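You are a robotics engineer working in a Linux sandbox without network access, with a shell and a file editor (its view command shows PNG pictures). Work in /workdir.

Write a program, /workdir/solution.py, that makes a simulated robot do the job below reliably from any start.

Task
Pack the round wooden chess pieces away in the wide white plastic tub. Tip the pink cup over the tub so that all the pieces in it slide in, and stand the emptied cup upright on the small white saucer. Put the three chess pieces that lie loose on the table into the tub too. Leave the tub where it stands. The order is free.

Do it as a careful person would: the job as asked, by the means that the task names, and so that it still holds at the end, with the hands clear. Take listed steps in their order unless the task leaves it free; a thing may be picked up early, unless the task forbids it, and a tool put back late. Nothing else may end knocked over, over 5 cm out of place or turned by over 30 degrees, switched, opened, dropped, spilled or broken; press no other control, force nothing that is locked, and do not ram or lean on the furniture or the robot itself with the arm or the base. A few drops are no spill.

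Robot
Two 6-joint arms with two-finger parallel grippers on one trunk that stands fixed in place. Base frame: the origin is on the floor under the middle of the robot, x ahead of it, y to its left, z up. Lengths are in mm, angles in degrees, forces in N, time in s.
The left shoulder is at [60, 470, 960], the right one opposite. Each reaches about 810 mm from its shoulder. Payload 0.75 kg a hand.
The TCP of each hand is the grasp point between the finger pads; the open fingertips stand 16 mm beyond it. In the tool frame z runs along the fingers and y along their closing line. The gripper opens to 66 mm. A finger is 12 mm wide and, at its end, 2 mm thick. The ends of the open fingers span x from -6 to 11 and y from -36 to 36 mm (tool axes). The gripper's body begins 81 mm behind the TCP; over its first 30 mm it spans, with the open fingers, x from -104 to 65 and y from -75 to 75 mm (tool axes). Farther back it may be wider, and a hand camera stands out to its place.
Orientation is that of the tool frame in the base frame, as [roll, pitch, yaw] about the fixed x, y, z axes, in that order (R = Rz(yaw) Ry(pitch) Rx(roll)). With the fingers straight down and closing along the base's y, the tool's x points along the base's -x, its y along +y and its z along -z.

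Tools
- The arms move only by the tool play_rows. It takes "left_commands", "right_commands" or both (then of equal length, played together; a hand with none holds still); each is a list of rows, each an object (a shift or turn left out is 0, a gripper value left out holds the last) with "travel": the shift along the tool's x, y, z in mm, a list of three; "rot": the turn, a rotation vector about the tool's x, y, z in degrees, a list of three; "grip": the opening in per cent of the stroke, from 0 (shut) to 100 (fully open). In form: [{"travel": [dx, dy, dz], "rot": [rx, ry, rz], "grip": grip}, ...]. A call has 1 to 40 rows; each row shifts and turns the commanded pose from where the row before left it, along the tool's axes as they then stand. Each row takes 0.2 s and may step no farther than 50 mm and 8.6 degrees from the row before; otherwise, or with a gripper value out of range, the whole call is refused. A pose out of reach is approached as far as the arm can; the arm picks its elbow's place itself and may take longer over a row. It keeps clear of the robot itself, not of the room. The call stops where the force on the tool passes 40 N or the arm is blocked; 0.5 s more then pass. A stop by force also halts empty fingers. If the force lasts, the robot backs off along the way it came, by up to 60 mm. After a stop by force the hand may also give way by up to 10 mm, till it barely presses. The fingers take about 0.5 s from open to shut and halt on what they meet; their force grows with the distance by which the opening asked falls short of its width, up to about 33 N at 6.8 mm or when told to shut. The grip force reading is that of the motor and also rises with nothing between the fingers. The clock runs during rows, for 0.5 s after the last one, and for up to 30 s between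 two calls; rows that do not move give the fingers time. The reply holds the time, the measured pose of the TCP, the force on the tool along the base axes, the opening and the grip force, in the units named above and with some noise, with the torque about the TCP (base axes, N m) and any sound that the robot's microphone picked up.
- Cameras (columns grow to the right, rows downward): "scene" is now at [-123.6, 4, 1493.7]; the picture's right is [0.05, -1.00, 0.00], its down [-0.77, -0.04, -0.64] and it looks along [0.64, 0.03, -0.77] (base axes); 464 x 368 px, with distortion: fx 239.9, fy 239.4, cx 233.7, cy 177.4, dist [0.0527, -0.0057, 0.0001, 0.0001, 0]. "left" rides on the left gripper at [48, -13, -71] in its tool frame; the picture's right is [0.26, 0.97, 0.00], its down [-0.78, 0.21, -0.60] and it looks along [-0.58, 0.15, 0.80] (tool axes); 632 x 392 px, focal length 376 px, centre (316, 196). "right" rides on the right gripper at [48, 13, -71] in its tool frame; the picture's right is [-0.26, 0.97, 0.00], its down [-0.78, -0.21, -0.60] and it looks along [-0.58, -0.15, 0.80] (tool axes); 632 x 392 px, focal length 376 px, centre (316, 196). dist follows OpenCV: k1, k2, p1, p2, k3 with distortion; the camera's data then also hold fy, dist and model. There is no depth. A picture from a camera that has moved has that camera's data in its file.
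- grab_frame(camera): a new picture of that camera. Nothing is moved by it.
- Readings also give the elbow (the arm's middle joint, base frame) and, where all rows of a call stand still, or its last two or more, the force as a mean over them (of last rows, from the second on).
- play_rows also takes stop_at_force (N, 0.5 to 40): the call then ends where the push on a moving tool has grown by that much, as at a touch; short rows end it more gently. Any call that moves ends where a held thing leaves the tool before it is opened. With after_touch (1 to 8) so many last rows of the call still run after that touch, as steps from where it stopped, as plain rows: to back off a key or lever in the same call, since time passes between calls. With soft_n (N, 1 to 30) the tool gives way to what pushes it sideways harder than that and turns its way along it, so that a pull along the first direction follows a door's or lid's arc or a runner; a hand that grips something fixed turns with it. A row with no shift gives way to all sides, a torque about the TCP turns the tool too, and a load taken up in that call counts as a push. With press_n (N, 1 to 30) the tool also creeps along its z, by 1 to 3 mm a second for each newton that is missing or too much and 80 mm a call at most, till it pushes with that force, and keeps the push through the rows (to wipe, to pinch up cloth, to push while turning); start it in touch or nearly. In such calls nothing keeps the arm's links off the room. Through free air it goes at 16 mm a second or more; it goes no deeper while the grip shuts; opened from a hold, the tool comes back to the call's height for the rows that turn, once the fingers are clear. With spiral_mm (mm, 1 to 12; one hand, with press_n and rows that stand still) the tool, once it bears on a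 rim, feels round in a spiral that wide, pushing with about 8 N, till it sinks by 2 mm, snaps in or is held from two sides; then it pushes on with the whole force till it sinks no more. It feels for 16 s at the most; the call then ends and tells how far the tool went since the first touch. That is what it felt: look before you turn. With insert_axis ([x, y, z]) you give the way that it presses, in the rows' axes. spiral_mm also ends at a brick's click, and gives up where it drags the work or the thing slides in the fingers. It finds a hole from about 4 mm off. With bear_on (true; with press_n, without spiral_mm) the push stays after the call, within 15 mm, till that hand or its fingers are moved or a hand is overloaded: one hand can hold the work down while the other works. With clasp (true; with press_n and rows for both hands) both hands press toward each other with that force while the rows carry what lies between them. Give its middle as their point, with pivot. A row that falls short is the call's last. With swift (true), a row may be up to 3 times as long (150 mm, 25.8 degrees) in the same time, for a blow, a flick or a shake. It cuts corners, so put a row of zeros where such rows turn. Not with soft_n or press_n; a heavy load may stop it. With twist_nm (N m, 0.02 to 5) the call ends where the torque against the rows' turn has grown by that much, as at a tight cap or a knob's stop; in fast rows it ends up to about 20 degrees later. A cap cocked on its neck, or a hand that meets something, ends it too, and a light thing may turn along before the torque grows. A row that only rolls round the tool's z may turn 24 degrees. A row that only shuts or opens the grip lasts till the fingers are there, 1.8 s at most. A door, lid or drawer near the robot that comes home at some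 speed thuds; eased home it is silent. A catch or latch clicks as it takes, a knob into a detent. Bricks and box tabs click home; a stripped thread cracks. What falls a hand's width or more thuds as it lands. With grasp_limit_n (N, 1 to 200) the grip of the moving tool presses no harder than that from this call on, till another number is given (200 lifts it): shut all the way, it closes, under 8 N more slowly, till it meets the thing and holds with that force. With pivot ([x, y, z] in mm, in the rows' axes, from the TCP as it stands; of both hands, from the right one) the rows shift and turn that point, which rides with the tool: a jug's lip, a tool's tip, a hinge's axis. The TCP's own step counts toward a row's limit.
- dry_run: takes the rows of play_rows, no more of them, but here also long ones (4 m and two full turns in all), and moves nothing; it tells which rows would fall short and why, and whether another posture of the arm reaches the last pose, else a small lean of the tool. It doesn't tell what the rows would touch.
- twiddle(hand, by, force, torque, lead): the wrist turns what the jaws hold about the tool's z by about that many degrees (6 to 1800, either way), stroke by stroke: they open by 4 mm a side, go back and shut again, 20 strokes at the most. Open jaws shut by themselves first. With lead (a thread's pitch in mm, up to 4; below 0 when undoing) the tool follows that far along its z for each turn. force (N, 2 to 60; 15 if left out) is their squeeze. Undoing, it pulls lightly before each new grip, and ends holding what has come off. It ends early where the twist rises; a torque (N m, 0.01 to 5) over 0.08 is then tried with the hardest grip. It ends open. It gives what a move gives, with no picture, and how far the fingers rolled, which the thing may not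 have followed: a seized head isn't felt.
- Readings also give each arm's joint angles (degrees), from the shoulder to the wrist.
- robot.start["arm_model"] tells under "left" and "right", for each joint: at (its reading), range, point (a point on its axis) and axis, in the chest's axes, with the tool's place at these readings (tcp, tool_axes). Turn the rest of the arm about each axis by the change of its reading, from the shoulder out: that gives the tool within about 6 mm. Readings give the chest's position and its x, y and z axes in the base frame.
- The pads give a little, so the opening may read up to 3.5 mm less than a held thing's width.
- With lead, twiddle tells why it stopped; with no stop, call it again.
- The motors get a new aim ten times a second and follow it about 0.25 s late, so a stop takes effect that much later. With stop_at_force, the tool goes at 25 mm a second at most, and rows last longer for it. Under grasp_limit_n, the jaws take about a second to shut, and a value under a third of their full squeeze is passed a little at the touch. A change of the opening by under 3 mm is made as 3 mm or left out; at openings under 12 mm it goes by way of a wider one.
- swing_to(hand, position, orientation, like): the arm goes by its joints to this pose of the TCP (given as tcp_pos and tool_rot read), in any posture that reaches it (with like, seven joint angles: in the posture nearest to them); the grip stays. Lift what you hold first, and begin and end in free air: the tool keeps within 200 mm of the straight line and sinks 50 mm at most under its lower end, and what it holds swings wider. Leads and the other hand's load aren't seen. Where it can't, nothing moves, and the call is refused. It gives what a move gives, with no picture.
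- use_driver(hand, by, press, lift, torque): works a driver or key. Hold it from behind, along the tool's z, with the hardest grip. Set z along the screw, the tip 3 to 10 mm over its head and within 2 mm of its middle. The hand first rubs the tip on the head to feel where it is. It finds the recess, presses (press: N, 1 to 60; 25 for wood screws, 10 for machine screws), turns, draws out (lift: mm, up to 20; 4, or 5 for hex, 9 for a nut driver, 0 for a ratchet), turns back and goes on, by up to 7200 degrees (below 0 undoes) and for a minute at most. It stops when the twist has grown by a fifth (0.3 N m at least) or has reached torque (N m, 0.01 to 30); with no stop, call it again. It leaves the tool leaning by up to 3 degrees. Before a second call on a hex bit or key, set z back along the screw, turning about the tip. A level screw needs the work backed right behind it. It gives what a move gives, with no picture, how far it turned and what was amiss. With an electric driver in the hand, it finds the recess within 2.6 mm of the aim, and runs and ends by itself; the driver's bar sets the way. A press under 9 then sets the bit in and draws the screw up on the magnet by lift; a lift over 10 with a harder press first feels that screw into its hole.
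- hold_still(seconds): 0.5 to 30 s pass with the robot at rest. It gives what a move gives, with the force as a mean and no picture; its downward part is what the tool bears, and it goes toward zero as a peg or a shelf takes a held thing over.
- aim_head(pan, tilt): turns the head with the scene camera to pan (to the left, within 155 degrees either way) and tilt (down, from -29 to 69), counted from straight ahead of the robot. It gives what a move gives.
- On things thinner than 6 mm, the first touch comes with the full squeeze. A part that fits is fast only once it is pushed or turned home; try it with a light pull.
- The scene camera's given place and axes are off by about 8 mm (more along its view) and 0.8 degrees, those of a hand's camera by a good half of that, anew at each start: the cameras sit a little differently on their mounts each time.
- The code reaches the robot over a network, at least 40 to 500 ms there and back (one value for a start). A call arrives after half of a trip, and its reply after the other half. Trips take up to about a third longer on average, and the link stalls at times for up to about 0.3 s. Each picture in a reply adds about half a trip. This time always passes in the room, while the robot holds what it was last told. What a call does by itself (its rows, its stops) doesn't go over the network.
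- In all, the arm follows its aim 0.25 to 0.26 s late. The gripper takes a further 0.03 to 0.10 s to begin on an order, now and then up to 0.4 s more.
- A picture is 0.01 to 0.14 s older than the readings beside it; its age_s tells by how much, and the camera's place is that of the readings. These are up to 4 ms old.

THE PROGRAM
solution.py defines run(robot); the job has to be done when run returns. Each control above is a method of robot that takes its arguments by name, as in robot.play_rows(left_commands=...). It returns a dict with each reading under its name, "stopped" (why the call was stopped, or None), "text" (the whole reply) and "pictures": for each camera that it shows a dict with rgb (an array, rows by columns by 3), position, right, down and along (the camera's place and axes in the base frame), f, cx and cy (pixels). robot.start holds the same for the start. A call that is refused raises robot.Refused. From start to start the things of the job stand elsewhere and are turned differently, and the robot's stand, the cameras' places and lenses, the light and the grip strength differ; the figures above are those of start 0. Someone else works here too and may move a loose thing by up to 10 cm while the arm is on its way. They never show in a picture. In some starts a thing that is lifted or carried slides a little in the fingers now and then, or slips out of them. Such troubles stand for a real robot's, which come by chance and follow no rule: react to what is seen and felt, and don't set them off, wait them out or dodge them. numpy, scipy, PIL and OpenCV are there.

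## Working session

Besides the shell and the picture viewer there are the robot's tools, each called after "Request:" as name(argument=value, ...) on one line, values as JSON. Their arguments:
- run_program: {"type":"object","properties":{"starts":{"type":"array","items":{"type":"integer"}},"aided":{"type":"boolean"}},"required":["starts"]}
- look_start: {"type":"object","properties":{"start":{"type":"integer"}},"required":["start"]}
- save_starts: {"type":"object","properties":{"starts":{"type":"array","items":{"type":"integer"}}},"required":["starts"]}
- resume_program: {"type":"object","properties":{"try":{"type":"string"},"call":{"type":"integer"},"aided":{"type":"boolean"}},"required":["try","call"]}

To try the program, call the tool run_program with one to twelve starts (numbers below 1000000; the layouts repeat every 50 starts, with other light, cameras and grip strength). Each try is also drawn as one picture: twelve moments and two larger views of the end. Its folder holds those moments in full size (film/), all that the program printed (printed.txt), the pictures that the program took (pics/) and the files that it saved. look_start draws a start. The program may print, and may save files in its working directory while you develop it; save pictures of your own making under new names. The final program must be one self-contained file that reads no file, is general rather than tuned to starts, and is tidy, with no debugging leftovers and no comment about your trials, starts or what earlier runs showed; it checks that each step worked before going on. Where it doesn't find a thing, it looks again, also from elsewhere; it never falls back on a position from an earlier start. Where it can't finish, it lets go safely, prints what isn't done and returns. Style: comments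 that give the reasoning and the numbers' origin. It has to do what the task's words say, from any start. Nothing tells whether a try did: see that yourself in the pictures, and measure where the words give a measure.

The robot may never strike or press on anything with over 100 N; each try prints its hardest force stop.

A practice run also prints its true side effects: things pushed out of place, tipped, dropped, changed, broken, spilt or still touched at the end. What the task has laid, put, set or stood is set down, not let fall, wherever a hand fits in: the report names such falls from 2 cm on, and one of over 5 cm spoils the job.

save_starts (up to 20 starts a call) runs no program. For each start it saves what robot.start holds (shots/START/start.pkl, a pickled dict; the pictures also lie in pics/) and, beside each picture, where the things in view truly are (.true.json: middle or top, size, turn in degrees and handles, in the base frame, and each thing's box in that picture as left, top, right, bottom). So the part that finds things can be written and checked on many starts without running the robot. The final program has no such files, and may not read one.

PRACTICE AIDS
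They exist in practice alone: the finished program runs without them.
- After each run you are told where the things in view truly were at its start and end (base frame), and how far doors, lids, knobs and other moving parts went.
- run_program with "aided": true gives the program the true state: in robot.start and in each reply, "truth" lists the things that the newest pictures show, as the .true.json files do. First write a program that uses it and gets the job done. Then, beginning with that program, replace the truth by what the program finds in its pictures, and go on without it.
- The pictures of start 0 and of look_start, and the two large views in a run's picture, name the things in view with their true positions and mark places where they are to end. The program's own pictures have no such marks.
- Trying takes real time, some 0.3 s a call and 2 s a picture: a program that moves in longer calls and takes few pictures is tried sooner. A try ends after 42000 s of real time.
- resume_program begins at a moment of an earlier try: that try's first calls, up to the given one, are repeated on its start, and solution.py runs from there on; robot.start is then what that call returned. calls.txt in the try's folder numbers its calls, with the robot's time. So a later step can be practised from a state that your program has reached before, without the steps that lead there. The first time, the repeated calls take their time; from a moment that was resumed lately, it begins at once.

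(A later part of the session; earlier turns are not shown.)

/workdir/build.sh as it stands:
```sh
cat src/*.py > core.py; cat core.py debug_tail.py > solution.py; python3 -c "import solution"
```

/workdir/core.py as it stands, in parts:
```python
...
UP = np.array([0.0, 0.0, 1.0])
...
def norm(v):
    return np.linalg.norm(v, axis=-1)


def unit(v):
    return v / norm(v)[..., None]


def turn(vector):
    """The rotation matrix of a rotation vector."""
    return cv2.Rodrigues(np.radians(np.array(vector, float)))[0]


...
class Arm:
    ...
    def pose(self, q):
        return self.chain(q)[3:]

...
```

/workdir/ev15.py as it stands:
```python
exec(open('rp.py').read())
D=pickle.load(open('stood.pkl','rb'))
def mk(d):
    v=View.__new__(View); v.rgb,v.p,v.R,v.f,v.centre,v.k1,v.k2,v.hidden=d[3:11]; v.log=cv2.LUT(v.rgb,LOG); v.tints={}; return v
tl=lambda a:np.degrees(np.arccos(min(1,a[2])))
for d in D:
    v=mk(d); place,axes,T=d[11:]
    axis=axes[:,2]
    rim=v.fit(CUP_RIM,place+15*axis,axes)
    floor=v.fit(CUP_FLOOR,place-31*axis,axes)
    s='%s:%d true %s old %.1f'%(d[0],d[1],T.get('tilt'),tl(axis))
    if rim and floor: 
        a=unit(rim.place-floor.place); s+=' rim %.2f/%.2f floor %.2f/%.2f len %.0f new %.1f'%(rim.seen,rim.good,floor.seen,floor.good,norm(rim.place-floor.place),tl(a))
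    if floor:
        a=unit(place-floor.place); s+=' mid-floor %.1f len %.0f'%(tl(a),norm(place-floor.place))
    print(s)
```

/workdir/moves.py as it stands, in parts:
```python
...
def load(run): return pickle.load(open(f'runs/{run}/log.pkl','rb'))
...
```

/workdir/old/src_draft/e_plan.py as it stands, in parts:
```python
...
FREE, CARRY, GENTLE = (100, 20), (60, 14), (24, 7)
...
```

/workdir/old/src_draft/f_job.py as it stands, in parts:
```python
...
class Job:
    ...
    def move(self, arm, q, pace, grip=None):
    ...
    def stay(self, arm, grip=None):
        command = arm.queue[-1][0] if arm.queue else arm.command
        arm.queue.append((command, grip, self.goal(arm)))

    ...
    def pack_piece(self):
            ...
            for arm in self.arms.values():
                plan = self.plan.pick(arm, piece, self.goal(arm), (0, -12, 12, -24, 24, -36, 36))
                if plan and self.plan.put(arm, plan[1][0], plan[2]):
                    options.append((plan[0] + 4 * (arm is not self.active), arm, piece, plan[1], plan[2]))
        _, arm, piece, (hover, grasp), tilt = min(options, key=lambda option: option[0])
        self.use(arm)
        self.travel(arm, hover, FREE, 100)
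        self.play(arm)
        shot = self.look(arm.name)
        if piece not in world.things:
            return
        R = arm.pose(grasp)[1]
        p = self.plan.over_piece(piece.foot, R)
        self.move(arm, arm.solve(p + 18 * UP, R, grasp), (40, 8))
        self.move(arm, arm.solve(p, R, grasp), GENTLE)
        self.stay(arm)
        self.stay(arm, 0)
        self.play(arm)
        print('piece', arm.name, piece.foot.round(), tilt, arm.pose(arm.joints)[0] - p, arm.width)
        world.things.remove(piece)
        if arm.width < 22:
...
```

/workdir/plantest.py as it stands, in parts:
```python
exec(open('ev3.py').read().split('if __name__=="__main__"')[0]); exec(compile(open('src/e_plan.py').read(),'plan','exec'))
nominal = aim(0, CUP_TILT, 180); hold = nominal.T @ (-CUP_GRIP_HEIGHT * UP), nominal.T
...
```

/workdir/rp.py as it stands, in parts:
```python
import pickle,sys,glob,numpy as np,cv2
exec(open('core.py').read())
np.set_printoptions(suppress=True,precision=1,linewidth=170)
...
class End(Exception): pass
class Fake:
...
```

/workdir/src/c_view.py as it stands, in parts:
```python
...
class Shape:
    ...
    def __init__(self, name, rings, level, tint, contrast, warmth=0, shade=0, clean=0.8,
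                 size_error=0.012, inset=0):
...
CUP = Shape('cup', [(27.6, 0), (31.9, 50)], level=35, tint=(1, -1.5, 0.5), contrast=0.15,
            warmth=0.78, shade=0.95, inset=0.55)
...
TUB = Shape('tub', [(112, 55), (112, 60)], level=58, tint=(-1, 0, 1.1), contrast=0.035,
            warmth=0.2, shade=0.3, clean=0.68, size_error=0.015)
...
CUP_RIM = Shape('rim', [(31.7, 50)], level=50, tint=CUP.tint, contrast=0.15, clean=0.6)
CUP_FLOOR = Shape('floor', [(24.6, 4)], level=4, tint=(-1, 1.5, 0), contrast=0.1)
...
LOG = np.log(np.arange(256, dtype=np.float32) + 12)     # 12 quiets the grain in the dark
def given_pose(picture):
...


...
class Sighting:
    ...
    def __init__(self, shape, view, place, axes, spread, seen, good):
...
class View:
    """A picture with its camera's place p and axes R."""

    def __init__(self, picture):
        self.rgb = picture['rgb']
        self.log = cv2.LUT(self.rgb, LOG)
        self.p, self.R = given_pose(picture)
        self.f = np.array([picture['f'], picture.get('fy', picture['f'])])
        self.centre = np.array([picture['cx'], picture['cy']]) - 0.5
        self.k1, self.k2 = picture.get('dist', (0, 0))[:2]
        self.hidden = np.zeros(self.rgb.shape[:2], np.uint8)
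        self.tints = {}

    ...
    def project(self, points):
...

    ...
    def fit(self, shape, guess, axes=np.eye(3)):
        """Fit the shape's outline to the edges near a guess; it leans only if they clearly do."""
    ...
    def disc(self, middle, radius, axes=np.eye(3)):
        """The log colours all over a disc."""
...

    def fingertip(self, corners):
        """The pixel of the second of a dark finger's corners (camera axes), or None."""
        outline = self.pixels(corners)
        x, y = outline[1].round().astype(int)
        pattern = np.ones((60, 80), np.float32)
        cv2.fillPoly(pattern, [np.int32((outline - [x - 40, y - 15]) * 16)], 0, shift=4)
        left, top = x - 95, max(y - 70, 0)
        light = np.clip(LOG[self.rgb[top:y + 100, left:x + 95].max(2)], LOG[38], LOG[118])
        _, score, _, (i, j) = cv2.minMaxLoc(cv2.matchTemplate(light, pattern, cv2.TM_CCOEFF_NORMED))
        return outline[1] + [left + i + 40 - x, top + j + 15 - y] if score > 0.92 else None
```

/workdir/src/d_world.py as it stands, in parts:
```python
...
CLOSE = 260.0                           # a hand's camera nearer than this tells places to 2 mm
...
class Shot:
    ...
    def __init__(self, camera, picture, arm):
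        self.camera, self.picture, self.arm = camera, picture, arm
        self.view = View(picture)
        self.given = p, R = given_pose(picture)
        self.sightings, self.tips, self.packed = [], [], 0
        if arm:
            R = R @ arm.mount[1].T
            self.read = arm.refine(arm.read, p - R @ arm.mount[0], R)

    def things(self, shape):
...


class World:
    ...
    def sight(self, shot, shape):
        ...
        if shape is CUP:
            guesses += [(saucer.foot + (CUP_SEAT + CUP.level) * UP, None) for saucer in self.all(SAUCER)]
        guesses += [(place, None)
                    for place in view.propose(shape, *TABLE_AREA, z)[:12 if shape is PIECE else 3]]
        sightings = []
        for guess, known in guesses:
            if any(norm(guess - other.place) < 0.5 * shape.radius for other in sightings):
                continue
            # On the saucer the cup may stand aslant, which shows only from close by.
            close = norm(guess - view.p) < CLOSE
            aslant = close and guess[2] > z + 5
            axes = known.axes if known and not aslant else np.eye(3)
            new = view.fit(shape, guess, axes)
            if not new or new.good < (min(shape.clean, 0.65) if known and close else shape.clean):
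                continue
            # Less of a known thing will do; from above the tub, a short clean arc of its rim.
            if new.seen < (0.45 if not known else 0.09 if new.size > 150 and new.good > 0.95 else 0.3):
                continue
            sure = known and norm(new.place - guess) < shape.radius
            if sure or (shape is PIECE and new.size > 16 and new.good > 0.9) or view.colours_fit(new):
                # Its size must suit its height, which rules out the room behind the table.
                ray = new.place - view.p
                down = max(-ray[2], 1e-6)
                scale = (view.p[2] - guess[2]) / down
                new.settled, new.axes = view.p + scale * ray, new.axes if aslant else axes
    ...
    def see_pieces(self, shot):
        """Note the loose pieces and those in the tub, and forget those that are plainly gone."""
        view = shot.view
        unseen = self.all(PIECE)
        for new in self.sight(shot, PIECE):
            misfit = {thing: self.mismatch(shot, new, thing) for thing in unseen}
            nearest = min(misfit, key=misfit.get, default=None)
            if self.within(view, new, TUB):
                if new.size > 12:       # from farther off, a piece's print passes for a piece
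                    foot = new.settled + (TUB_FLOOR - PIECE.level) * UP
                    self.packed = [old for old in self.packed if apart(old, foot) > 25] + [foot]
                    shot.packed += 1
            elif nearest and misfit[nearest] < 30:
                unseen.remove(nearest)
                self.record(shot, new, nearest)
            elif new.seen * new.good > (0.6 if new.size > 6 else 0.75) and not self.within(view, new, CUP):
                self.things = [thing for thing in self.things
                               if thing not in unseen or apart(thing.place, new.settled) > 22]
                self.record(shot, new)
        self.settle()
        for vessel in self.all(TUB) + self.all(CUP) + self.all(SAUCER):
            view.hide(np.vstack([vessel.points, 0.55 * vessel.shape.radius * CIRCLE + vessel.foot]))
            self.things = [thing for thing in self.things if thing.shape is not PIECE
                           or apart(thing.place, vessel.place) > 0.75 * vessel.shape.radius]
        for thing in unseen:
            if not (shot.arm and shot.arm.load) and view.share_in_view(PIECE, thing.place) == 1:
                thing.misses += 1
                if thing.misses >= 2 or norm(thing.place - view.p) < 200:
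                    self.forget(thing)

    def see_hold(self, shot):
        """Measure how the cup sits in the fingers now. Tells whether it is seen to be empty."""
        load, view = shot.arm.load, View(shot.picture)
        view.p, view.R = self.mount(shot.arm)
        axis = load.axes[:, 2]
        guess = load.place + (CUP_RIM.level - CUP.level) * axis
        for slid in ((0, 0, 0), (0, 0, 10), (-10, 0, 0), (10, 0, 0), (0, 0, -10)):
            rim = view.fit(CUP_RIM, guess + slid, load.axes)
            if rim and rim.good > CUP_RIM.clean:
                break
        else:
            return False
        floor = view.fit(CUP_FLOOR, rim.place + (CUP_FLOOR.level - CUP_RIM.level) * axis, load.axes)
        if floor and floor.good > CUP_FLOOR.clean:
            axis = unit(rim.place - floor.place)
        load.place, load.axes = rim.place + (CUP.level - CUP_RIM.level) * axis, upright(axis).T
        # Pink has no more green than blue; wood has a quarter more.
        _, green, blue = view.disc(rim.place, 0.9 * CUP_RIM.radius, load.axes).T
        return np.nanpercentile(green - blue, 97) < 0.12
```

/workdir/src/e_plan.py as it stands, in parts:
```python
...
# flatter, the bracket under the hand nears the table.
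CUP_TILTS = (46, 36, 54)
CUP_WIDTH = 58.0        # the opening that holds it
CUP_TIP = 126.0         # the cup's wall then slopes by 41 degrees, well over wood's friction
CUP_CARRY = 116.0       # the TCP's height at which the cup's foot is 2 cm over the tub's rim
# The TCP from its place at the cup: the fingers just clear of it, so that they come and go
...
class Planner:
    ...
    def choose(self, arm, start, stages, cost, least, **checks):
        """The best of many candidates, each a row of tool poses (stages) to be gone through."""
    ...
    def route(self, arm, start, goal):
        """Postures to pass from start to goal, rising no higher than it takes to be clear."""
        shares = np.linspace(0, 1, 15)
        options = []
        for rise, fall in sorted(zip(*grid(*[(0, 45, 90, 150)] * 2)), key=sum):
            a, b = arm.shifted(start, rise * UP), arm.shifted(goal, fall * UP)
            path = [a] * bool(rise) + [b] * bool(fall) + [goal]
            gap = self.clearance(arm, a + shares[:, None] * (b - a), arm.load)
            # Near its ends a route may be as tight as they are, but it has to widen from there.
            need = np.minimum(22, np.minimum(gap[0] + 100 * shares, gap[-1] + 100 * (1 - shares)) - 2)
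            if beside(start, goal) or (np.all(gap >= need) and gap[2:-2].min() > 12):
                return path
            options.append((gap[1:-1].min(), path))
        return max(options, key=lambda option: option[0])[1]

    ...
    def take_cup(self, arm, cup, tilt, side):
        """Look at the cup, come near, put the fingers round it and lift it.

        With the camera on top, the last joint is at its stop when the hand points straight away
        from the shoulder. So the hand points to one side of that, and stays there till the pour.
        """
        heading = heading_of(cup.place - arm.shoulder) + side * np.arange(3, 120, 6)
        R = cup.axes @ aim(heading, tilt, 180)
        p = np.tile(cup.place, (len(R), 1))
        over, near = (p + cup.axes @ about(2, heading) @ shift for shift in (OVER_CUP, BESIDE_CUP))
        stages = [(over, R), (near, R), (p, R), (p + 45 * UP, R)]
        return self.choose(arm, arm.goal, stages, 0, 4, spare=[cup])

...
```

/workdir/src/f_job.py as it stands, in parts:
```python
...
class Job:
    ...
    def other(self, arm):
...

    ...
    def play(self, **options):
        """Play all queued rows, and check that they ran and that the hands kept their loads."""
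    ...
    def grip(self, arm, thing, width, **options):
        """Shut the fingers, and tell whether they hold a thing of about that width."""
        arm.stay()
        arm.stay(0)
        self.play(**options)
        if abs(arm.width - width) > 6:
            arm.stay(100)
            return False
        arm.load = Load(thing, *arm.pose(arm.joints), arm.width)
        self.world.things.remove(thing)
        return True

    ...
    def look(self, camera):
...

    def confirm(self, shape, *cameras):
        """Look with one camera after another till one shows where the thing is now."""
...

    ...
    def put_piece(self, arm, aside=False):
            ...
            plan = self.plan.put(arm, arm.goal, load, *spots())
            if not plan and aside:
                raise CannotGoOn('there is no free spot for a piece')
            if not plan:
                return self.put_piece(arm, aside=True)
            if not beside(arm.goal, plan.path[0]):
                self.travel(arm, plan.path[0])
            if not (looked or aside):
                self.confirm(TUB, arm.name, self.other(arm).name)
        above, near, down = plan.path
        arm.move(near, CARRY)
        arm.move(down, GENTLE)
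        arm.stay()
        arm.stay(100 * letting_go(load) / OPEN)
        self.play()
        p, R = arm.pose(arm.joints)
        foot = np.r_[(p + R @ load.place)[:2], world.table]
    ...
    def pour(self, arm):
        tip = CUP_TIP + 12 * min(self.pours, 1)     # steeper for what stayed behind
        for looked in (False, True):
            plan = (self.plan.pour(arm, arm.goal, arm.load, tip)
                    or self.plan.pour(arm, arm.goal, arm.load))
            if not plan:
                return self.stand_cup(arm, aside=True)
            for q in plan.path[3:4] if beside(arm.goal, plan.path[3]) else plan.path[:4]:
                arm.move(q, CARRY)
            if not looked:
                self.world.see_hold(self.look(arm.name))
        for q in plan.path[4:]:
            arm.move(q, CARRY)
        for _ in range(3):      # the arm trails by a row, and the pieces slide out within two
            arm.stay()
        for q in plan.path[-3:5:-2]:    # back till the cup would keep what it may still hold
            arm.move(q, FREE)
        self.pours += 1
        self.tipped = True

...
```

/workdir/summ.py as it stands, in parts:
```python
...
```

```bash
cd /workdir && python3 - <<'EOF'
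def sub(p,old,new):
    s=open(p).read(); assert s.count(old)==1,(p,old,s.count(old)); open(p,'w').write(s.replace(old,new))
c='src/c_view.py'
sub(c,'''    def fingertip(self, corners):''','''    def look_into(self, place, axes):
        """A near cup's place and axes, from its rim and the floor seen through it; None if lost.

        Where little of the floor shows, the axes stay as given. All round the cup is masked out.
        """
        to_rim, depth = CUP_RIM.level - CUP.level, CUP_RIM.level - CUP_FLOOR.level
        rims = (self.fit(CUP_RIM, place + axes @ (to_rim * UP + slid), axes)
                for slid in ((0, 0, 0), (0, 0, -10), (-10, 0, 0), (10, 0, 0), (0, 0, 10)))
        rim = next((rim for rim in rims if rim and rim.good > CUP_RIM.clean), None)
        if not rim:
            return None
        self.hidden[:], self.tints = 1, {}
        opening = self.project(0.88 * CUP_RIM.points @ axes.T + rim.place)
        cv2.fillConvexPoly(self.hidden, cv2.convexHull(np.int32(opening)), 0)
        for lean in ((0, 0, 0), (0, 15, 0), (0, -15, 0), (15, 0, 0), (-15, 0, 0)):
            leaning = axes @ turn(lean)
            floor = self.fit(CUP_FLOOR, rim.place - depth * leaning[:, 2], leaning)
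            if floor and floor.seen * floor.good > 0.72 and abs(norm(rim.place - floor.place) - depth) < 7:
                axes = turn(np.degrees(np.cross(axes[:, 2], unit(rim.place - floor.place)))) @ axes
                break
        return rim.place - to_rim * axes[:, 2], axes

    def fingertip(self, corners):''')
d='src/d_world.py'
sub(d,'''            # On the saucer the cup may stand aslant, which shows only from close by.
            close = norm(guess - view.p) < CLOSE
            aslant = close and guess[2] > z + 5
            axes = known.axes if known and not aslant else np.eye(3)
            new = view.fit(shape, guess, axes)
''','''            close = norm(guess - view.p) < CLOSE
            start, axes = guess, known.axes if known else np.eye(3)
            aslant = close and guess[2] > z + 5     # as the cup may be on the saucer
            if aslant:
                bare = View(shot.picture, (view.p, view.R))
                start, axes = bare.look_into(guess, np.eye(3)) or (guess, np.eye(3))
            new = view.fit(shape, start, axes)
''')
s=open(d).read(); i=s.index("        load, view = shot.arm.load, View(shot.picture)")
s=s[:i]+'''        load, view = shot.arm.load, View(shot.picture, self.mount(shot.arm))
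        hold = view.look_into(load.place, load.axes)
        if not hold:
            return False
        load.place, load.axes = hold
        rim = load.place + (CUP_RIM.level - CUP.level) * load.axes[:, 2]
        # Pink has no more green than blue; wood has a quarter more.
        _, green, blue = view.disc(rim, 0.9 * CUP_RIM.radius, load.axes).T
        return np.nanpercentile(green - blue, 97) < 0.12


'''
open(d,'w').write(s)
sub(d,"new.seen * new.good > (0.6 if new.size > 6 else 0.75) and not","new.seen * new.good > 0.5 and not")
sub(c,'''    def __init__(self, picture):
        self.rgb = picture['rgb']
        self.log = cv2.LUT(self.rgb, LOG)
        self.p, self.R = given_pose(picture)''','''    def __init__(self, picture, pose):
        self.rgb = picture['rgb']
        self.log = cv2.LUT(self.rgb, LOG)
        self.p, self.R = pose''')
sub(d,'''        self.view = View(picture)
        self.given = p, R = given_pose(picture)
''','''        self.given = p, R = given_pose(picture)
        self.view = View(picture, self.given)
''')
e='src/e_plan.py'
sub(e,"CUP_TILTS = (46, 36, 54)","CUP_TILTS = (46, 36, 54, 26)")
sub(e,"CUP_CARRY = 116.0       # the TCP's height at which the cup's foot is 2 cm over the tub's rim",
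      "CUP_CARRY = 138.0       # the TCP's height: the cup clears the tub even if it slides by 3 cm")
sub(e,"            need = np.minimum(22, np.minimum(gap[0]","            need = np.minimum(room, np.minimum(gap[0]")
sub(e,"        options = []\n        for rise, fall","        room = 36 if arm.load and arm.load.shape is CUP else 22     # it may slide down\n        options = []\n        for rise, fall")
f='src/f_job.py'
sub(f,'''        arm.stay()
        arm.stay(0)
        self.play(**options)
        if abs''','''        goal = arm.goal
        for second in (False, True):
            arm.stay()
            arm.stay(0)
            self.play(**options)
            if second or (arm.pose(arm.joints)[0] - arm.pose(goal)[0])[2] < 5:
                break
            # Friction has left the hand so high that it has only the thing's top edge.
            arm.stay(100)
            arm.move(goal, GENTLE, creep=True)
        if abs''')
sub(f,'''                self.world.see_hold(self.look(arm.name))
        for q in plan.path[4:]:''','''                shot = self.look(arm.name)
                self.world.see_hold(shot)
                if not shot.things(TUB):
                    self.confirm(TUB, self.other(arm).name, 'scene')
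        for q in plan.path[4:]:''')
sub(f,"self.confirm(TUB, arm.name, self.other(arm).name)","self.confirm(TUB, arm.name, self.other(arm).name, 'scene')")
EOF
sh build.sh; cat > ev23.py <<'EOF'
exec(open('ev15.py').read().split('for d in D')[0])
for d in D:
    v=mk(d); b=mk(d); b.hidden=b.hidden*0; place,axes,T=d[11:]; g=np.r_[place[:2],777]
    st,ax=b.look_into(g,np.eye(3)); c=v.fit(CUP,st,ax)
    print('%s:%d true %s into %.1f outline %.1f/%.2f'%(d[0][1:],d[1],T.get('tilt'),tl(ax[:,2]),tl(c.axes[:,2]),c.good),end=' | ')
print()
for run_,i,pic,mount,place,axes,(p,R),T in pickle.load(open('hold.pkl','rb')):
    v=View(pic,mount); pl,ax=v.look_into(place,axes)
    print('%s:%d true %s est %.1f %s'%(run_[9:],i,T.get('tilt'),tl(R@ax[:,2]),pl.astype(int)),end=' | ')
EOF
python3 ev23.py; python3 kin.py | cut -c1-150
```

```text
12_start25:33 true 0 into 0.0 outline 0.7/0.96 | 13_start2:76 true 9 into 0.0 outline 7.5/0.98 | 13_start2:78 true 9 into 0.0 outline 8.6/0.96 | 13_start2:85 true 0 into 0.0 outline 0.1/0.98 | 13_start3:37 true 1 into 0.0 outline 0.9/0.98 | 13_start4:61 true 6 into 0.0 outline 6.3/0.94 | 13_start7:55 true 2 into 0.0 outline 1.5/0.98 | 13_start8:35 true 1 into 0.0 outline 0.8/0.99 | 13_start9:37 true 0 into 0.0 outline 4.1/0.91 | 13_start9:39 true 0 into 0.4 outline 4.1/0.99 | 13_start9:47 true 1 into 0.0 outline 3.7/0.97 | 13_start10:50 true 0 into 0.0 outline 0.8/0.99 | 13_start11:34 true 3 into 0.0 outline 1.9/0.98 | 13_start14:38 true 0 into 0.0 outline 0.7/0.81 | 13_start15:37 true 0 into 0.0 outline 1.4/0.96 | 13_start17:35 true 1 into 0.0 outline 2.9/0.92 | 14_start2:37 true 0 into 0.0 outline 0.5/0.99 | 14_start4:41 true 4 into 0.0 outline 6.2/0.99 | 14_start10:35 true 0 into 0.0 outline 0.5/0.97 | 14_start18:38 true 1 into 0.0 outline 0.4/0.99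 | 14_start19:38 true 1 into 0.0 outline 0.2/0.93 | 14_start21:44 true 1 into 0.0 outline 0.6/0.97 | 14_start22:47 true 1 into 0.0 outline 1.0/1.00 | 14_start23:49 true 7 into 0.0 outline 5.2/0.98 | 14_start24:38 true 1 into 0.0 outline 0.7/0.98 | 14_start27:37 true 1 into 0.0 outline 3.4/0.89 | 14_start28:39 true 20 into 19.3 outline 19.6/1.00 | 
2:31 true 0 est 0.8 [1 0 0] | 2:34 true 1 est 0.2 [1 0 0] | 4:34 true 2 est 1.2 [ 0  0 -4] | 4:38 true 3 est 2.3 [ 1  0 -6] | 10:28 true 1 est 1.4 [1 0 0] | 10:32 true 2 est 1.8 [1 0 0] | 18:31 true 1 est 1.3 [ 0  0 -8] | 18:35 true 1 est 0.3 [ 0  0 -8] | 19:32 true 1 est 1.6 [0 0 8] | 19:35 true 1 est 0.3 [0 0 8] | 20:29 true 0 est 0.6 [ 4  0 -3] | 20:33 true 2 est 2.2 [ 1  0 -9] | 21:37 true 2 est 1.6 [ 0  0 -4] | 21:41 true 2 est 1.5 [ 1  0 -6] | 22:40 true 1 est 0.8 [ 1  0 -3] | 22:44 true 0 est 0.4 [ 1  0 -3] | 23:43 true 2 est 1.7 [-7  0  8] | 23:46 true 3 est 2.4 [-8  0  7] | 24:31 true 0 est 1.0 [ 1  0 -2] | 24:35 true 0 est 0.2 [ 2  0 -2] | 27:30 true 1 est 0.5 [ 2  0 -2] | 27:34 true 0 est 0.5 [ 2  0 -3] | 28:32 true 17 est 0.3 [-10  -1   4] | 28:36 true 19 est 14.0 [-5 -1  0] | 0 t57 cpu0.8 c20 l14 hands244 tilt0 q5 39 r:p t12 r:p t18 r:p t18 pour h97 past50 l:c t46 
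1 t60 cpu0.7 c20 l14 hands271 tilt2 q5 12 r:p t24 r:p t24 r:p t42 pour h111 past49 l:c t46 
2 t57 cpu0.8 c20 l14 hands263 tilt0 q5 32 l:p t6 l:p t18 l:p t36 pour h97 past49 l:c t46 
3 t59 cpu0.7 c20 l14 hands227 tilt1 q5 28 r:p t24 l:p t18 r:p t30 pour h97 past50 l:c t46 
4 t59 cpu0.7 c20 l14 hands292 tilt1 q5 28 l:p t18 l:p t24 r:p t30 pour h97 past50 l:c t46 
5 t58 cpu0.6 c20 l14 hands314 tilt2 q5 17 r:p t24 r:p t24 r:p t36 pour h125 past15 l:c t46 
6 t66 cpu0.9 c23 l15 hands239 tilt1 q5 29 l:p t12 l:p t24 r:p(aside 339,-38) t0 l:p t30 pour h97 past50 l:c t46 
7 t59 cpu0.7 c20 l14 hands252 tilt1 q5 32 r:p t12 r:p t18 r:p t18 pour h98 past49 l:c t46 
8 t60 cpu0.7 c20 l14 hands221 tilt1 q5 28 l:p t18 r:p t24 r:p t24 pour h97 past50 l:c t46 
9 t66 cpu0.8 c22 l14 hands269 tilt2 q5 25 l:p t24 l:p t24 r:p(aside 335,1) t0 l:p t36 pour h98 past49 l:c t46 
10 t58 cpu0.7 c19 l13 hands316 tilt0 q5 23 l:p t6 r:p t24 r:p t42 pour h98 past49 l:c t46 
11 t59 cpu0.7 c20 l14 hands235 tilt1 q5 26 r:p t30 r:p t30 r:p t30 pour h111 past32 l:c t46 
12 t60 cpu0.7 c20 l14 hands238 tilt0 q5 22 l:p t12 l:p t18 l:p t24 pour h98 past50 r:c t46 
13 t60 cpu0.7 c20 l14 hands222 tilt1 q5 23 r:p t18 r:p t30 r:p t24 pour h111 past32 l:c t46 
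14 t64 cpu0.8 c22 l14 hands244 tilt0 q5 35 l:p t6 l:p t24 r:p(aside 377,-39) t0 l:p t18 pour h97 past50 l:c t46 
15 t57 cpu0.7 c19 l13 hands282 tilt0 q5 33 l:p t6 l:p t18 r:p t24 pour h98 past49 l:c t46 
16 t58 cpu0.7 c20 l14 hands300 tilt1 q5 22 r:p t24 r:p t24 r:p t36 pour h111 past31 l:c t46 
17 t58 cpu0.8 c19 l13 hands242 tilt1 q5 29 r:p t18 r:p t24 l:p t30 pour h98 past49 l:c t46 
18 t58 cpu0.6 c20 l14 hands273 tilt1 q5 21 r:p t12 r:p t18 r:p t24 pour h125 past50 l:c t46 
19 t57 cpu0.7 c20 l14 hands253 tilt1 q5 27 l:p t24 l:p t24 r:p t36 pour h98 past50 l:c t46 
20 t57 cpu0.8 c20 l14 hands264 tilt1 q5 27 r:p t6 r:p t18 r:p t6 pour h97 past50 l:c t46 
21 t57 cpu0.7 c19 l13 hands338 tilt0 q5 30 l:p t18 l:p t24 r:p t36 pour h97 past50 l:c t46 
22 t66 cpu0.9 c23 l15 hands235 tilt0 q5 30 l:p t12 l:p t36 r:p(aside 335,-1) t0 l:p t24 pour h98 past50 l:c t46 
23 t64 cpu0.9 c22 l14 hands176 tilt1 q5 31 l:p t24 l:p t36 r:p(aside 337,-37) t0 l:p t24 pour h98 past50 l:c t46 
24 t60 cpu0.6 c20 l14 hands385 tilt1 q5 26 r:p t18 r:p t24 r:p t36 pour h139 past15 l:c t46 
25 t58 cpu0.7 c20 l14 hands263 tilt1 q5 26 r:p t30 r:p t30 r:p t30 pour h140 past32 l:c t46 
26 t72 cpu0.9 c24 l16 hands337 tilt0 q5 19 r:p t24 r:p t30 r:p t36 l:c t26 pour h97 past50 r:c t46 
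27 t61 cpu0.7 c20 l14 hands287 tilt2 q5 21 l:p t24 r:p t24 r:p t24 pour h111 past49 l:c t46 
28 t59 cpu0.7 c19 l13 hands267 tilt1 q5 35 l:p t18 r:p t18 l:p t30 pour h98 past49 l:c t46 
29 t57 cpu0.7 c20 l14 hands314 tilt0 q5 31 l:p t12 l:p t24 r:p t36 pour h98 past49 l:c t46 
```

```bash
cd /workdir && python3 - <<'EOF'
def sub(p,old,new):
    s=open(p).read(); assert s.count(old)==1,(p,old,s.count(old)); open(p,'w').write(s.replace(old,new))
sub('src/e_plan.py',"return self.choose(arm, arm.goal, stages, 0, 4, spare=[cup])","return self.choose(arm, arm.goal, stages, abs(tilt - CUP_TILTS[0]) / 2, 4, spare=[cup])")
EOF
sh build.sh; python3 kin.py 26 | cut -c1-150
```

```text
26 t72 cpu0.8 c24 l16 hands337 tilt0 q5 19 r:p t24 r:p t30 r:p t36 l:c t46 pour h97 past50 r:c t46 
```

Request:
run_program(starts=[28,23,29,50,51,53,55,56,57,58,59,76], aided=true)

```text
start 28: the program ran to its end; ended at 68 s after 43 calls; force stops 0; side effects: none; picture: runs/015_start28/film.png
truly, at the start (base frame, mm): plastic cup middle [400.0, 200.0, 755.0], turned 90.0 degrees; coconut basin middle [530.0, 0.0, 760.0], turned 90.0 degrees; red adviser chess piece middle [400.0, 200.0, 755.0], turned 90.0 degrees; red elephant chess piece middle [400.0, 200.0, 741.0], turned 90.0 degrees; dipping dish middle [286.0, 54.0, 741.0], turned -76.0 degrees; black general chess piece middle [429.0, -186.0, 737.0], turned -79.0 degrees; black elephant chess piece middle [251.0, -42.0, 737.0], turned -146.0 degrees; red horse chess piece middle [366.0, 17.0, 737.0], turned -107.0 degrees; folding table middle [450.0, 0.0, 365.0], turned 90.0 degrees
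truly, at the end (base frame, mm): plastic cup middle [287.0, 55.0, 767.0], turned 92.0 degrees; coconut basin middle [518.0, -2.0, 760.0], turned 88.0 degrees; red adviser chess piece middle [463.0, 0.0, 741.0], turned 140.0 degrees; red elephant chess piece middle [503.0, -3.0, 755.0], turned -83.0 degrees; dipping dish middle [287.0, 55.0, 741.0], turned -77.0 degrees; black general chess piece middle [491.0, -30.0, 741.0], turned -122.0 degrees; black elephant chess piece middle [551.0, 9.0, 741.0], turned -107.0 degrees; red horse chess piece middle [506.0, 16.0, 741.0], turned 161.0 degrees
Done.

start 23: the program ran to its end; ended at 59 s after 41 calls; force stops 0; side effects: none; picture: runs/015_start23/film.png
truly, at the start (base frame, mm): plastic cup middle [450.0, 250.0, 755.0], turned 90.0 degrees; coconut basin middle [580.0, 50.0, 760.0], turned 90.0 degrees; red adviser chess piece middle [450.0, 250.0, 755.0], turned 90.0 degrees; dipping dish middle [327.0, 91.0, 741.0], turned 161.0 degrees; black general chess piece middle [383.0, -186.0, 737.0], turned 75.0 degrees; black elephant chess piece middle [266.0, -135.0, 737.0], turned -165.0 degrees; red horse chess piece middle [443.0, -75.0, 737.0], turned 173.0 degrees
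truly, at the end (base frame, mm): plastic cup middle [326.0, 92.0, 768.0], turned 89.0 degrees; coconut basin middle [578.0, 52.0, 760.0], turned 90.0 degrees; red adviser chess piece middle [520.0, 80.0, 749.0], turned -84.0 degrees; red elephant chess piece middle [517.0, 42.0, 749.0], turned -147.0 degrees; dipping dish middle [326.0, 92.0, 741.0], turned 162.0 degrees; black general chess piece middle [569.0, 18.0, 741.0], turned 131.0 degrees; black elephant chess piece middle [568.0, 80.0, 741.0], turned -121.0 degrees; red horse chess piece middle [607.0, 37.0, 741.0], turned 174.0 degrees
Done.

start 29: the program ran to its end; ended at 67 s after 42 calls; force stops 0; side effects: none; picture: runs/015_start29/film.png
truly, at the start (base frame, mm): plastic cup middle [450.0, 250.0, 755.0], turned 90.0 degrees; coconut basin middle [545.0, 48.0, 760.0], turned 11.0 degrees; red adviser chess piece middle [450.0, 250.0, 755.0], turned 90.0 degrees; red elephant chess piece middle [450.0, 250.0, 741.0], turned 90.0 degrees; dipping dish middle [335.0, 228.0, 741.0], turned -78.0 degrees; black general chess piece middle [469.0, -193.0, 737.0], turned 24.0 degrees; black elephant chess piece middle [274.0, -27.0, 737.0], turned -151.0 degrees; red horse chess piece middle [332.0, -61.0, 737.0], turned -23.0 degrees
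truly, at the end (base frame, mm): plastic cup middle [334.0, 230.0, 767.0], turned 46.0 degrees; coconut basin middle [545.0, 48.0, 760.0], turned 11.0 degrees; red adviser chess piece middle [511.0, 30.0, 741.0], turned 55.0 degrees; red elephant chess piece middle [483.0, 61.0, 749.0], turned 107.0 degrees; dipping dish middle [334.0, 230.0, 741.0], turned -77.0 degrees; black general chess piece middle [557.0, 70.0, 741.0], turned 78.0 degrees; black elephant chess piece middle [517.0, 66.0, 741.0], turned -116.0 degrees; red horse chess piece middle [561.0, 22.0, 741.0], turned 10.0 degrees
Done.

start 50: the program ran to its end; ended at 61 s after 46 calls; force stops 0; side effects: none; picture: runs/015_start50/film.png
truly, at the start (base frame, mm): plastic cup middle [400.0, 200.0, 755.0], turned 90.0 degrees; coconut basin middle [498.0, -2.0, 760.0], turned -107.0 degrees; red adviser chess piece middle [400.0, 200.0, 755.0], turned 90.0 degrees; dipping dish middle [243.0, 213.0, 741.0], turned 34.0 degrees; black general chess piece middle [573.0, -273.0, 737.0], turned 49.0 degrees; black elephant chess piece middle [364.0, -176.0, 737.0], turned -63.0 degrees; red horse chess piece middle [330.0, -42.0, 737.0], turned -158.0 degrees
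truly, at the end (base frame, mm): plastic cup middle [243.0, 212.0, 767.0], turned 45.0 degrees; coconut basin middle [498.0, -2.0, 760.0], turned -107.0 degrees; red adviser chess piece middle [448.0, 37.0, 750.0], turned 42.0 degrees; red elephant chess piece middle [468.0, 13.0, 755.0], turned 27.0 degrees; dipping dish middle [243.0, 212.0, 741.0], turned 34.0 degrees; black general chess piece middle [469.0, 17.0, 741.0], turned 75.0 degrees; black elephant chess piece middle [485.0, -30.0, 741.0], turned -128.0 degrees; red horse chess piece middle [537.0, -1.0, 741.0], turned -125.0 degrees
Done.

start 51: the program ran to its end; ended at 60 s after 40 calls; force stops 0; side effects: none; picture: runs/015_start51/film.png
truly, at the start (base frame, mm): plastic cup middle [450.0, 150.0, 755.0], turned 90.0 degrees; coconut basin middle [562.0, -16.0, 760.0], turned -85.0 degrees; red adviser chess piece middle [450.0, 150.0, 755.0], turned 90.0 degrees; dipping dish middle [233.0, 33.0, 741.0], turned 175.0 degrees; black general chess piece middle [567.0, -307.0, 737.0], turned 139.0 degrees; black elephant chess piece middle [272.0, -107.0, 737.0], turned 24.0 degrees; red horse chess piece middle [340.0, 25.0, 737.0], turned -136.0 degrees
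truly, at the end (base frame, mm): plastic cup middle [234.0, 34.0, 767.0], turned 52.0 degrees; coconut basin middle [560.0, -17.0, 760.0], turned -86.0 degrees; red adviser chess piece middle [507.0, 16.0, 748.0], turned 105.0 degrees; red elephant chess piece middle [504.0, -35.0, 741.0], turned 177.0 degrees; dipping dish middle [234.0, 34.0, 741.0], turned 176.0 degrees; black general chess piece middle [534.0, 6.0, 741.0], turned 121.0 degrees; black elephant chess piece middle [542.0, -46.0, 741.0], turned -50.0 degrees; red horse chess piece middle [578.0, -14.0, 741.0], turned -21.0 degrees
Done.

start 53: the program ran to its end; ended at 64 s after 38 calls; force stops 0; side effects: none; picture: runs/015_start53/film.png
truly, at the start (base frame, mm): plastic cup middle [400.0, 200.0, 755.0], turned 90.0 degrees; coconut basin middle [530.0, 0.0, 760.0], turned 90.0 degrees; red adviser chess piece middle [400.0, 200.0, 755.0], turned 90.0 degrees; red elephant chess piece middle [400.0, 200.0, 741.0], turned 90.0 degrees; dipping dish middle [258.0, 227.0, 741.0], turned 100.0 degrees; black general chess piece middle [431.0, -204.0, 737.0], turned -90.0 degrees; black elephant chess piece middle [355.0, 5.0, 737.0], turned 44.0 degrees; red horse chess piece middle [280.0, -109.0, 737.0], turned 4.0 degrees
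truly, at the end (base frame, mm): plastic cup middle [259.0, 226.0, 768.0], turned 60.0 degrees; coconut basin middle [530.0, 0.0, 760.0], turned 90.0 degrees; red adviser chess piece middle [475.0, 14.0, 741.0], turned 76.0 degrees; red elephant chess piece middle [493.0, 44.0, 749.0], turned -44.0 degrees; dipping dish middle [259.0, 226.0, 741.0], turned 101.0 degrees; black general chess piece middle [563.0, -11.0, 741.0], turned 52.0 degrees; black elephant chess piece middle [520.0, 50.0, 741.0], turned 96.0 degrees; red horse chess piece middle [523.0, -37.0, 741.0], turned -148.0 degrees
Done.

start 55: the program ran to its end; ended at 53 s after 40 calls; force stops 0; side effects: none; picture: runs/015_start55/film.png
truly, at the start (base frame, mm): plastic cup middle [450.0, 150.0, 755.0], turned 90.0 degrees; coconut basin middle [580.0, -50.0, 760.0], turned 90.0 degrees; red adviser chess piece middle [450.0, 150.0, 755.0], turned 90.0 degrees; red elephant chess piece middle [450.0, 150.0, 741.0], turned 90.0 degrees; dipping dish middle [303.0, 117.0, 741.0], turned -175.0 degrees; black general chess piece middle [585.0, -215.0, 737.0], turned -5.0 degrees; black elephant chess piece middle [421.0, -260.0, 737.0], turned 127.0 degrees; red horse chess piece middle [293.0, -29.0, 737.0], turned 132.0 degrees
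truly, at the end (base frame, mm): plastic cup middle [300.0, 119.0, 767.0], turned 53.0 degrees; coconut basin middle [578.0, -51.0, 760.0], turned 90.0 degrees; red adviser chess piece middle [545.0, 1.0, 749.0], turned 38.0 degrees; red elephant chess piece middle [550.0, -25.0, 750.0], turned 10.0 degrees; dipping dish middle [300.0, 119.0, 741.0], turned -180.0 degrees; black general chess piece middle [614.0, -47.0, 741.0], turned 131.0 degrees; black elephant chess piece middle [560.0, -79.0, 741.0], turned 37.0 degrees; red horse chess piece middle [561.0, -46.0, 741.0], turned 92.0 degrees
Done.

start 56: the program ran to its end; ended at 56 s after 44 calls; force stops 0; side effects: none; picture: runs/015_start56/film.png
truly, at the start (base frame, mm): plastic cup middle [500.0, 300.0, 755.0], turned 90.0 degrees; coconut basin middle [597.0, 99.0, 760.0], turned -97.0 degrees; red adviser chess piece middle [500.0, 300.0, 755.0], turned 90.0 degrees; dipping dish middle [305.0, 181.0, 741.0], turned 76.0 degrees; black general chess piece middle [418.0, -151.0, 737.0], turned 129.0 degrees; black elephant chess piece middle [433.0, -82.0, 737.0], turned -101.0 degrees; red horse chess piece middle [354.0, 4.0, 737.0], turned 113.0 degrees
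truly, at the end (base frame, mm): plastic cup middle [302.0, 183.0, 767.0], turned 43.0 degrees; coconut basin middle [593.0, 102.0, 760.0], turned -97.0 degrees; red adviser chess piece middle [534.0, 132.0, 749.0], turned 64.0 degrees; red elephant chess piece middle [554.0, 112.0, 750.0], turned 37.0 degrees; dipping dish middle [302.0, 183.0, 741.0], turned 76.0 degrees; black general chess piece middle [619.0, 120.0, 741.0], turned 161.0 degrees; black elephant chess piece middle [577.0, 75.0, 741.0], turned -92.0 degrees; red horse chess piece middle [578.0, 132.0, 741.0], turned -170.0 degrees
Done.

start 57: the program ran to its end; ended at 60 s after 49 calls; force stops 0; side effects: none; picture: runs/015_start57/film.png
truly, at the start (base frame, mm): plastic cup middle [400.0, 200.0, 755.0], turned 90.0 degrees; coconut basin middle [493.0, -21.0, 760.0], turned 83.0 degrees; red adviser chess piece middle [400.0, 200.0, 755.0], turned 90.0 degrees; red elephant chess piece middle [400.0, 200.0, 741.0], turned 90.0 degrees; dipping dish middle [277.0, 122.0, 741.0], turned -89.0 degrees; black general chess piece middle [502.0, -329.0, 737.0], turned -137.0 degrees; black elephant chess piece middle [243.0, -201.0, 737.0], turned 85.0 degrees; red horse chess piece middle [310.0, -101.0, 737.0], turned 118.0 degrees
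truly, at the end (base frame, mm): plastic cup middle [277.0, 121.0, 767.0], turned 81.0 degrees; coconut basin middle [493.0, -23.0, 760.0], turned 83.0 degrees; red adviser chess piece middle [430.0, 16.0, 750.0], turned 61.0 degrees; red elephant chess piece middle [438.0, -19.0, 741.0], turned 51.0 degrees; dipping dish middle [277.0, 121.0, 741.0], turned -88.0 degrees; black general chess piece middle [477.0, -50.0, 741.0], turned 147.0 degrees; black elephant chess piece middle [477.0, 3.0, 741.0], turned -36.0 degrees; red horse chess piece middle [522.0, -22.0, 741.0], turned -3.0 degrees
Done.

start 58: the program ran to its end; ended at 49 s after 38 calls; force stops 0; side effects: none; picture: runs/015_start58/film.png
truly, at the start (base frame, mm): plastic cup middle [450.0, 200.0, 755.0], turned 90.0 degrees; coconut basin middle [559.0, 15.0, 760.0], turned 175.0 degrees; red adviser chess piece middle [450.0, 200.0, 755.0], turned 90.0 degrees; dipping dish middle [243.0, 168.0, 741.0], turned 74.0 degrees; black general chess piece middle [396.0, -276.0, 737.0], turned -6.0 degrees; black elephant chess piece middle [485.0, -137.0, 737.0], turned -37.0 degrees; red horse chess piece middle [308.0, -37.0, 737.0], turned -15.0 degrees
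truly, at the end (base frame, mm): plastic cup middle [243.0, 168.0, 767.0], turned 41.0 degrees; coconut basin middle [558.0, 14.0, 760.0], turned 174.0 degrees; red adviser chess piece middle [497.0, 29.0, 748.0], turned 100.0 degrees; red elephant chess piece middle [551.0, 34.0, 749.0], turned 53.0 degrees; dipping dish middle [243.0, 168.0, 741.0], turned 74.0 degrees; black general chess piece middle [541.0, -10.0, 741.0], turned -153.0 degrees; black elephant chess piece middle [541.0, -9.0, 755.0], turned -22.0 degrees; red horse chess piece middle [525.0, 33.0, 741.0], turned 61.0 degrees
Done.

start 59: the program ran to its end; ended at 60 s after 42 calls; force stops 0; side effects: none; picture: runs/015_start59/film.png
truly, at the start (base frame, mm): plastic cup middle [450.0, 250.0, 755.0], turned 90.0 degrees; coconut basin middle [580.0, 50.0, 760.0], turned 90.0 degrees; red adviser chess piece middle [450.0, 250.0, 755.0], turned 90.0 degrees; red elephant chess piece middle [450.0, 250.0, 741.0], turned 90.0 degrees; dipping dish middle [251.0, 126.0, 741.0], turned -85.0 degrees; black general chess piece middle [371.0, -207.0, 737.0], turned 22.0 degrees; black elephant chess piece middle [283.0, -105.0, 737.0], turned -88.0 degrees; red horse chess piece middle [375.0, 159.0, 737.0], turned -31.0 degrees
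truly, at the end (base frame, mm): plastic cup middle [251.0, 129.0, 768.0], turned 67.0 degrees; coconut basin middle [581.0, 48.0, 760.0], turned 90.0 degrees; red adviser chess piece middle [549.0, 48.0, 741.0], turned 81.0 degrees; red elephant chess piece middle [527.0, 25.0, 741.0], turned 32.0 degrees; dipping dish middle [251.0, 129.0, 741.0], turned -83.0 degrees; black general chess piece middle [585.0, 16.0, 741.0], turned -135.0 degrees; black elephant chess piece middle [602.0, 76.0, 741.0], turned -50.0 degrees; red horse chess piece middle [556.0, 84.0, 741.0], turned 179.0 degrees
Done.

start 76: the program ran to its end; ended at 78 s after 47 calls; force stops 0; side effects: none; picture: runs/015_start76/film.png
truly, at the start (base frame, mm): plastic cup middle [500.0, 100.0, 755.0], turned 90.0 degrees; coconut basin middle [630.0, -100.0, 760.0], turned 90.0 degrees; red adviser chess piece middle [500.0, 100.0, 755.0], turned 90.0 degrees; dipping dish middle [313.0, 21.0, 741.0], turned 119.0 degrees; black general chess piece middle [485.0, -279.0, 737.0], turned -18.0 degrees; black elephant chess piece middle [356.0, -117.0, 737.0], turned 131.0 degrees; red horse chess piece middle [486.0, 15.0, 737.0], turned 49.0 degrees
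truly, at the end (base frame, mm): plastic cup middle [312.0, 20.0, 768.0], turned 165.0 degrees; coconut basin middle [630.0, -100.0, 760.0], turned 90.0 degrees; red adviser chess piece middle [579.0, -71.0, 741.0], turned 44.0 degrees; red elephant chess piece middle [627.0, -100.0, 749.0], turned 32.0 degrees; dipping dish middle [312.0, 20.0, 741.0], turned 119.0 degrees; black general chess piece middle [662.0, -97.0, 741.0], turned 136.0 degrees; black elephant chess piece middle [600.0, -116.0, 741.0], turned -52.0 degrees; red horse chess piece middle [592.0, -151.0, 749.0], turned -13.0 degrees
Done.
```

```bash
cd /workdir && ls && python3 summ.py 015
```

```text
an1.py
an2.py
an3.py
an4.py
an5.py
an6.py
an7.py
an8.py
an9.py
base.py
base2.py
build.sh
core.py
core_013.py
core_014.py
core_new.py
core_t.py
cups.pkl
dbg1.py
debug_tail.py
deck.pkl
dist.py
ends.py
ev1.py
ev10.py
ev10b.py
ev11.py
ev12.py
ev13.py
ev14.py
ev15.py
ev15b.py
ev16.py
ev17.py
ev18.py
ev19.py
ev2.py
ev20.py
ev21.py
ev22.py
ev23.py
ev3.py
ev4.py
ev5.py
ev6.py
ev7.py
ev8.py
ev9.py
exp1.py
exp2.py
exp3.py
exp4.py
exp5.py
fing.pkl
fing.py
g.txt
g1.py
g1v.py
held.py
hold.pkl
kin.py
lag.py
lag10.py
lag2.py
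lag3.py
lag4.py
lag9.pkl
lag9.py
mont.py
moves.py
obs.pkl
old
pics
pieces.pkl
pieces2.pkl
pieces3.pkl
plantest.py
rep.py
rp.py
runs
shots
show.py
shw.py
sl1.py
sl2.py
solution.py
src
st1.py
start0
stood.pkl
stood13.pkl
summ.py
survey.py
t1.py
truth3.pkl
view
vis0.py
vis1.py
why.py
start23 t59 f30 tilt1 .lG.l..lG.lr..rG..lG.lr..l.lG.lr.rl..l.sl  
start28 t67 f30 tilt0 .r.rG.rl..r.rG.rl..rG.rl..l.lG.lr.rsl..l.sl  
start29 t66 f28 tilt0 .lG.lr..lG.lr..rG..lG.lr..l.lG.lr.rl..l.sl  
start50 t60 f26 tilt0 .rG.rl..rG.rG.rl..rs.r.rG.rl..l.lG.l.rsl..l.sl  
start51 t59 f28 tilt1 .rrG.r..rG.r..rG.rl..s.l.lG.lr.rsl..l.sl  
start53 t63 f35 tilt1 .llG.l..rG.r..rG.rl..l.lG.lr.rsl..l.sl  
start55 t52 f31 tilt4 .rrG.rl..rG.rl..rG.rl..l.lG.lr.rsl..l.sl [(31, 'thud')] 
start56 t55 f25 tilt1 .lG.lr..lG.lr..rG..lG.lr..l.llG.lr.rsl..l.sl  
start57 t60 f30 tilt1 s.sl.rr.rrG.rl..rG.r..s.r.rG.rl..l.lG.l.rsl..l.sl  
start58 t48 f28 tilt1 .llG.l..rG.r..rG.r..l.llG.lr.rsl..l.sl  
start59 t59 f28 tilt1 .llG.l..lG.lr..rG..lG.lr..l.lG.l.rsl..l.sl  
start76 t77 f35 tilt0 .rG.r..rG.rl..rG.rl..r.r.lG.l..l.rG.rl.lr..r.sr  
```

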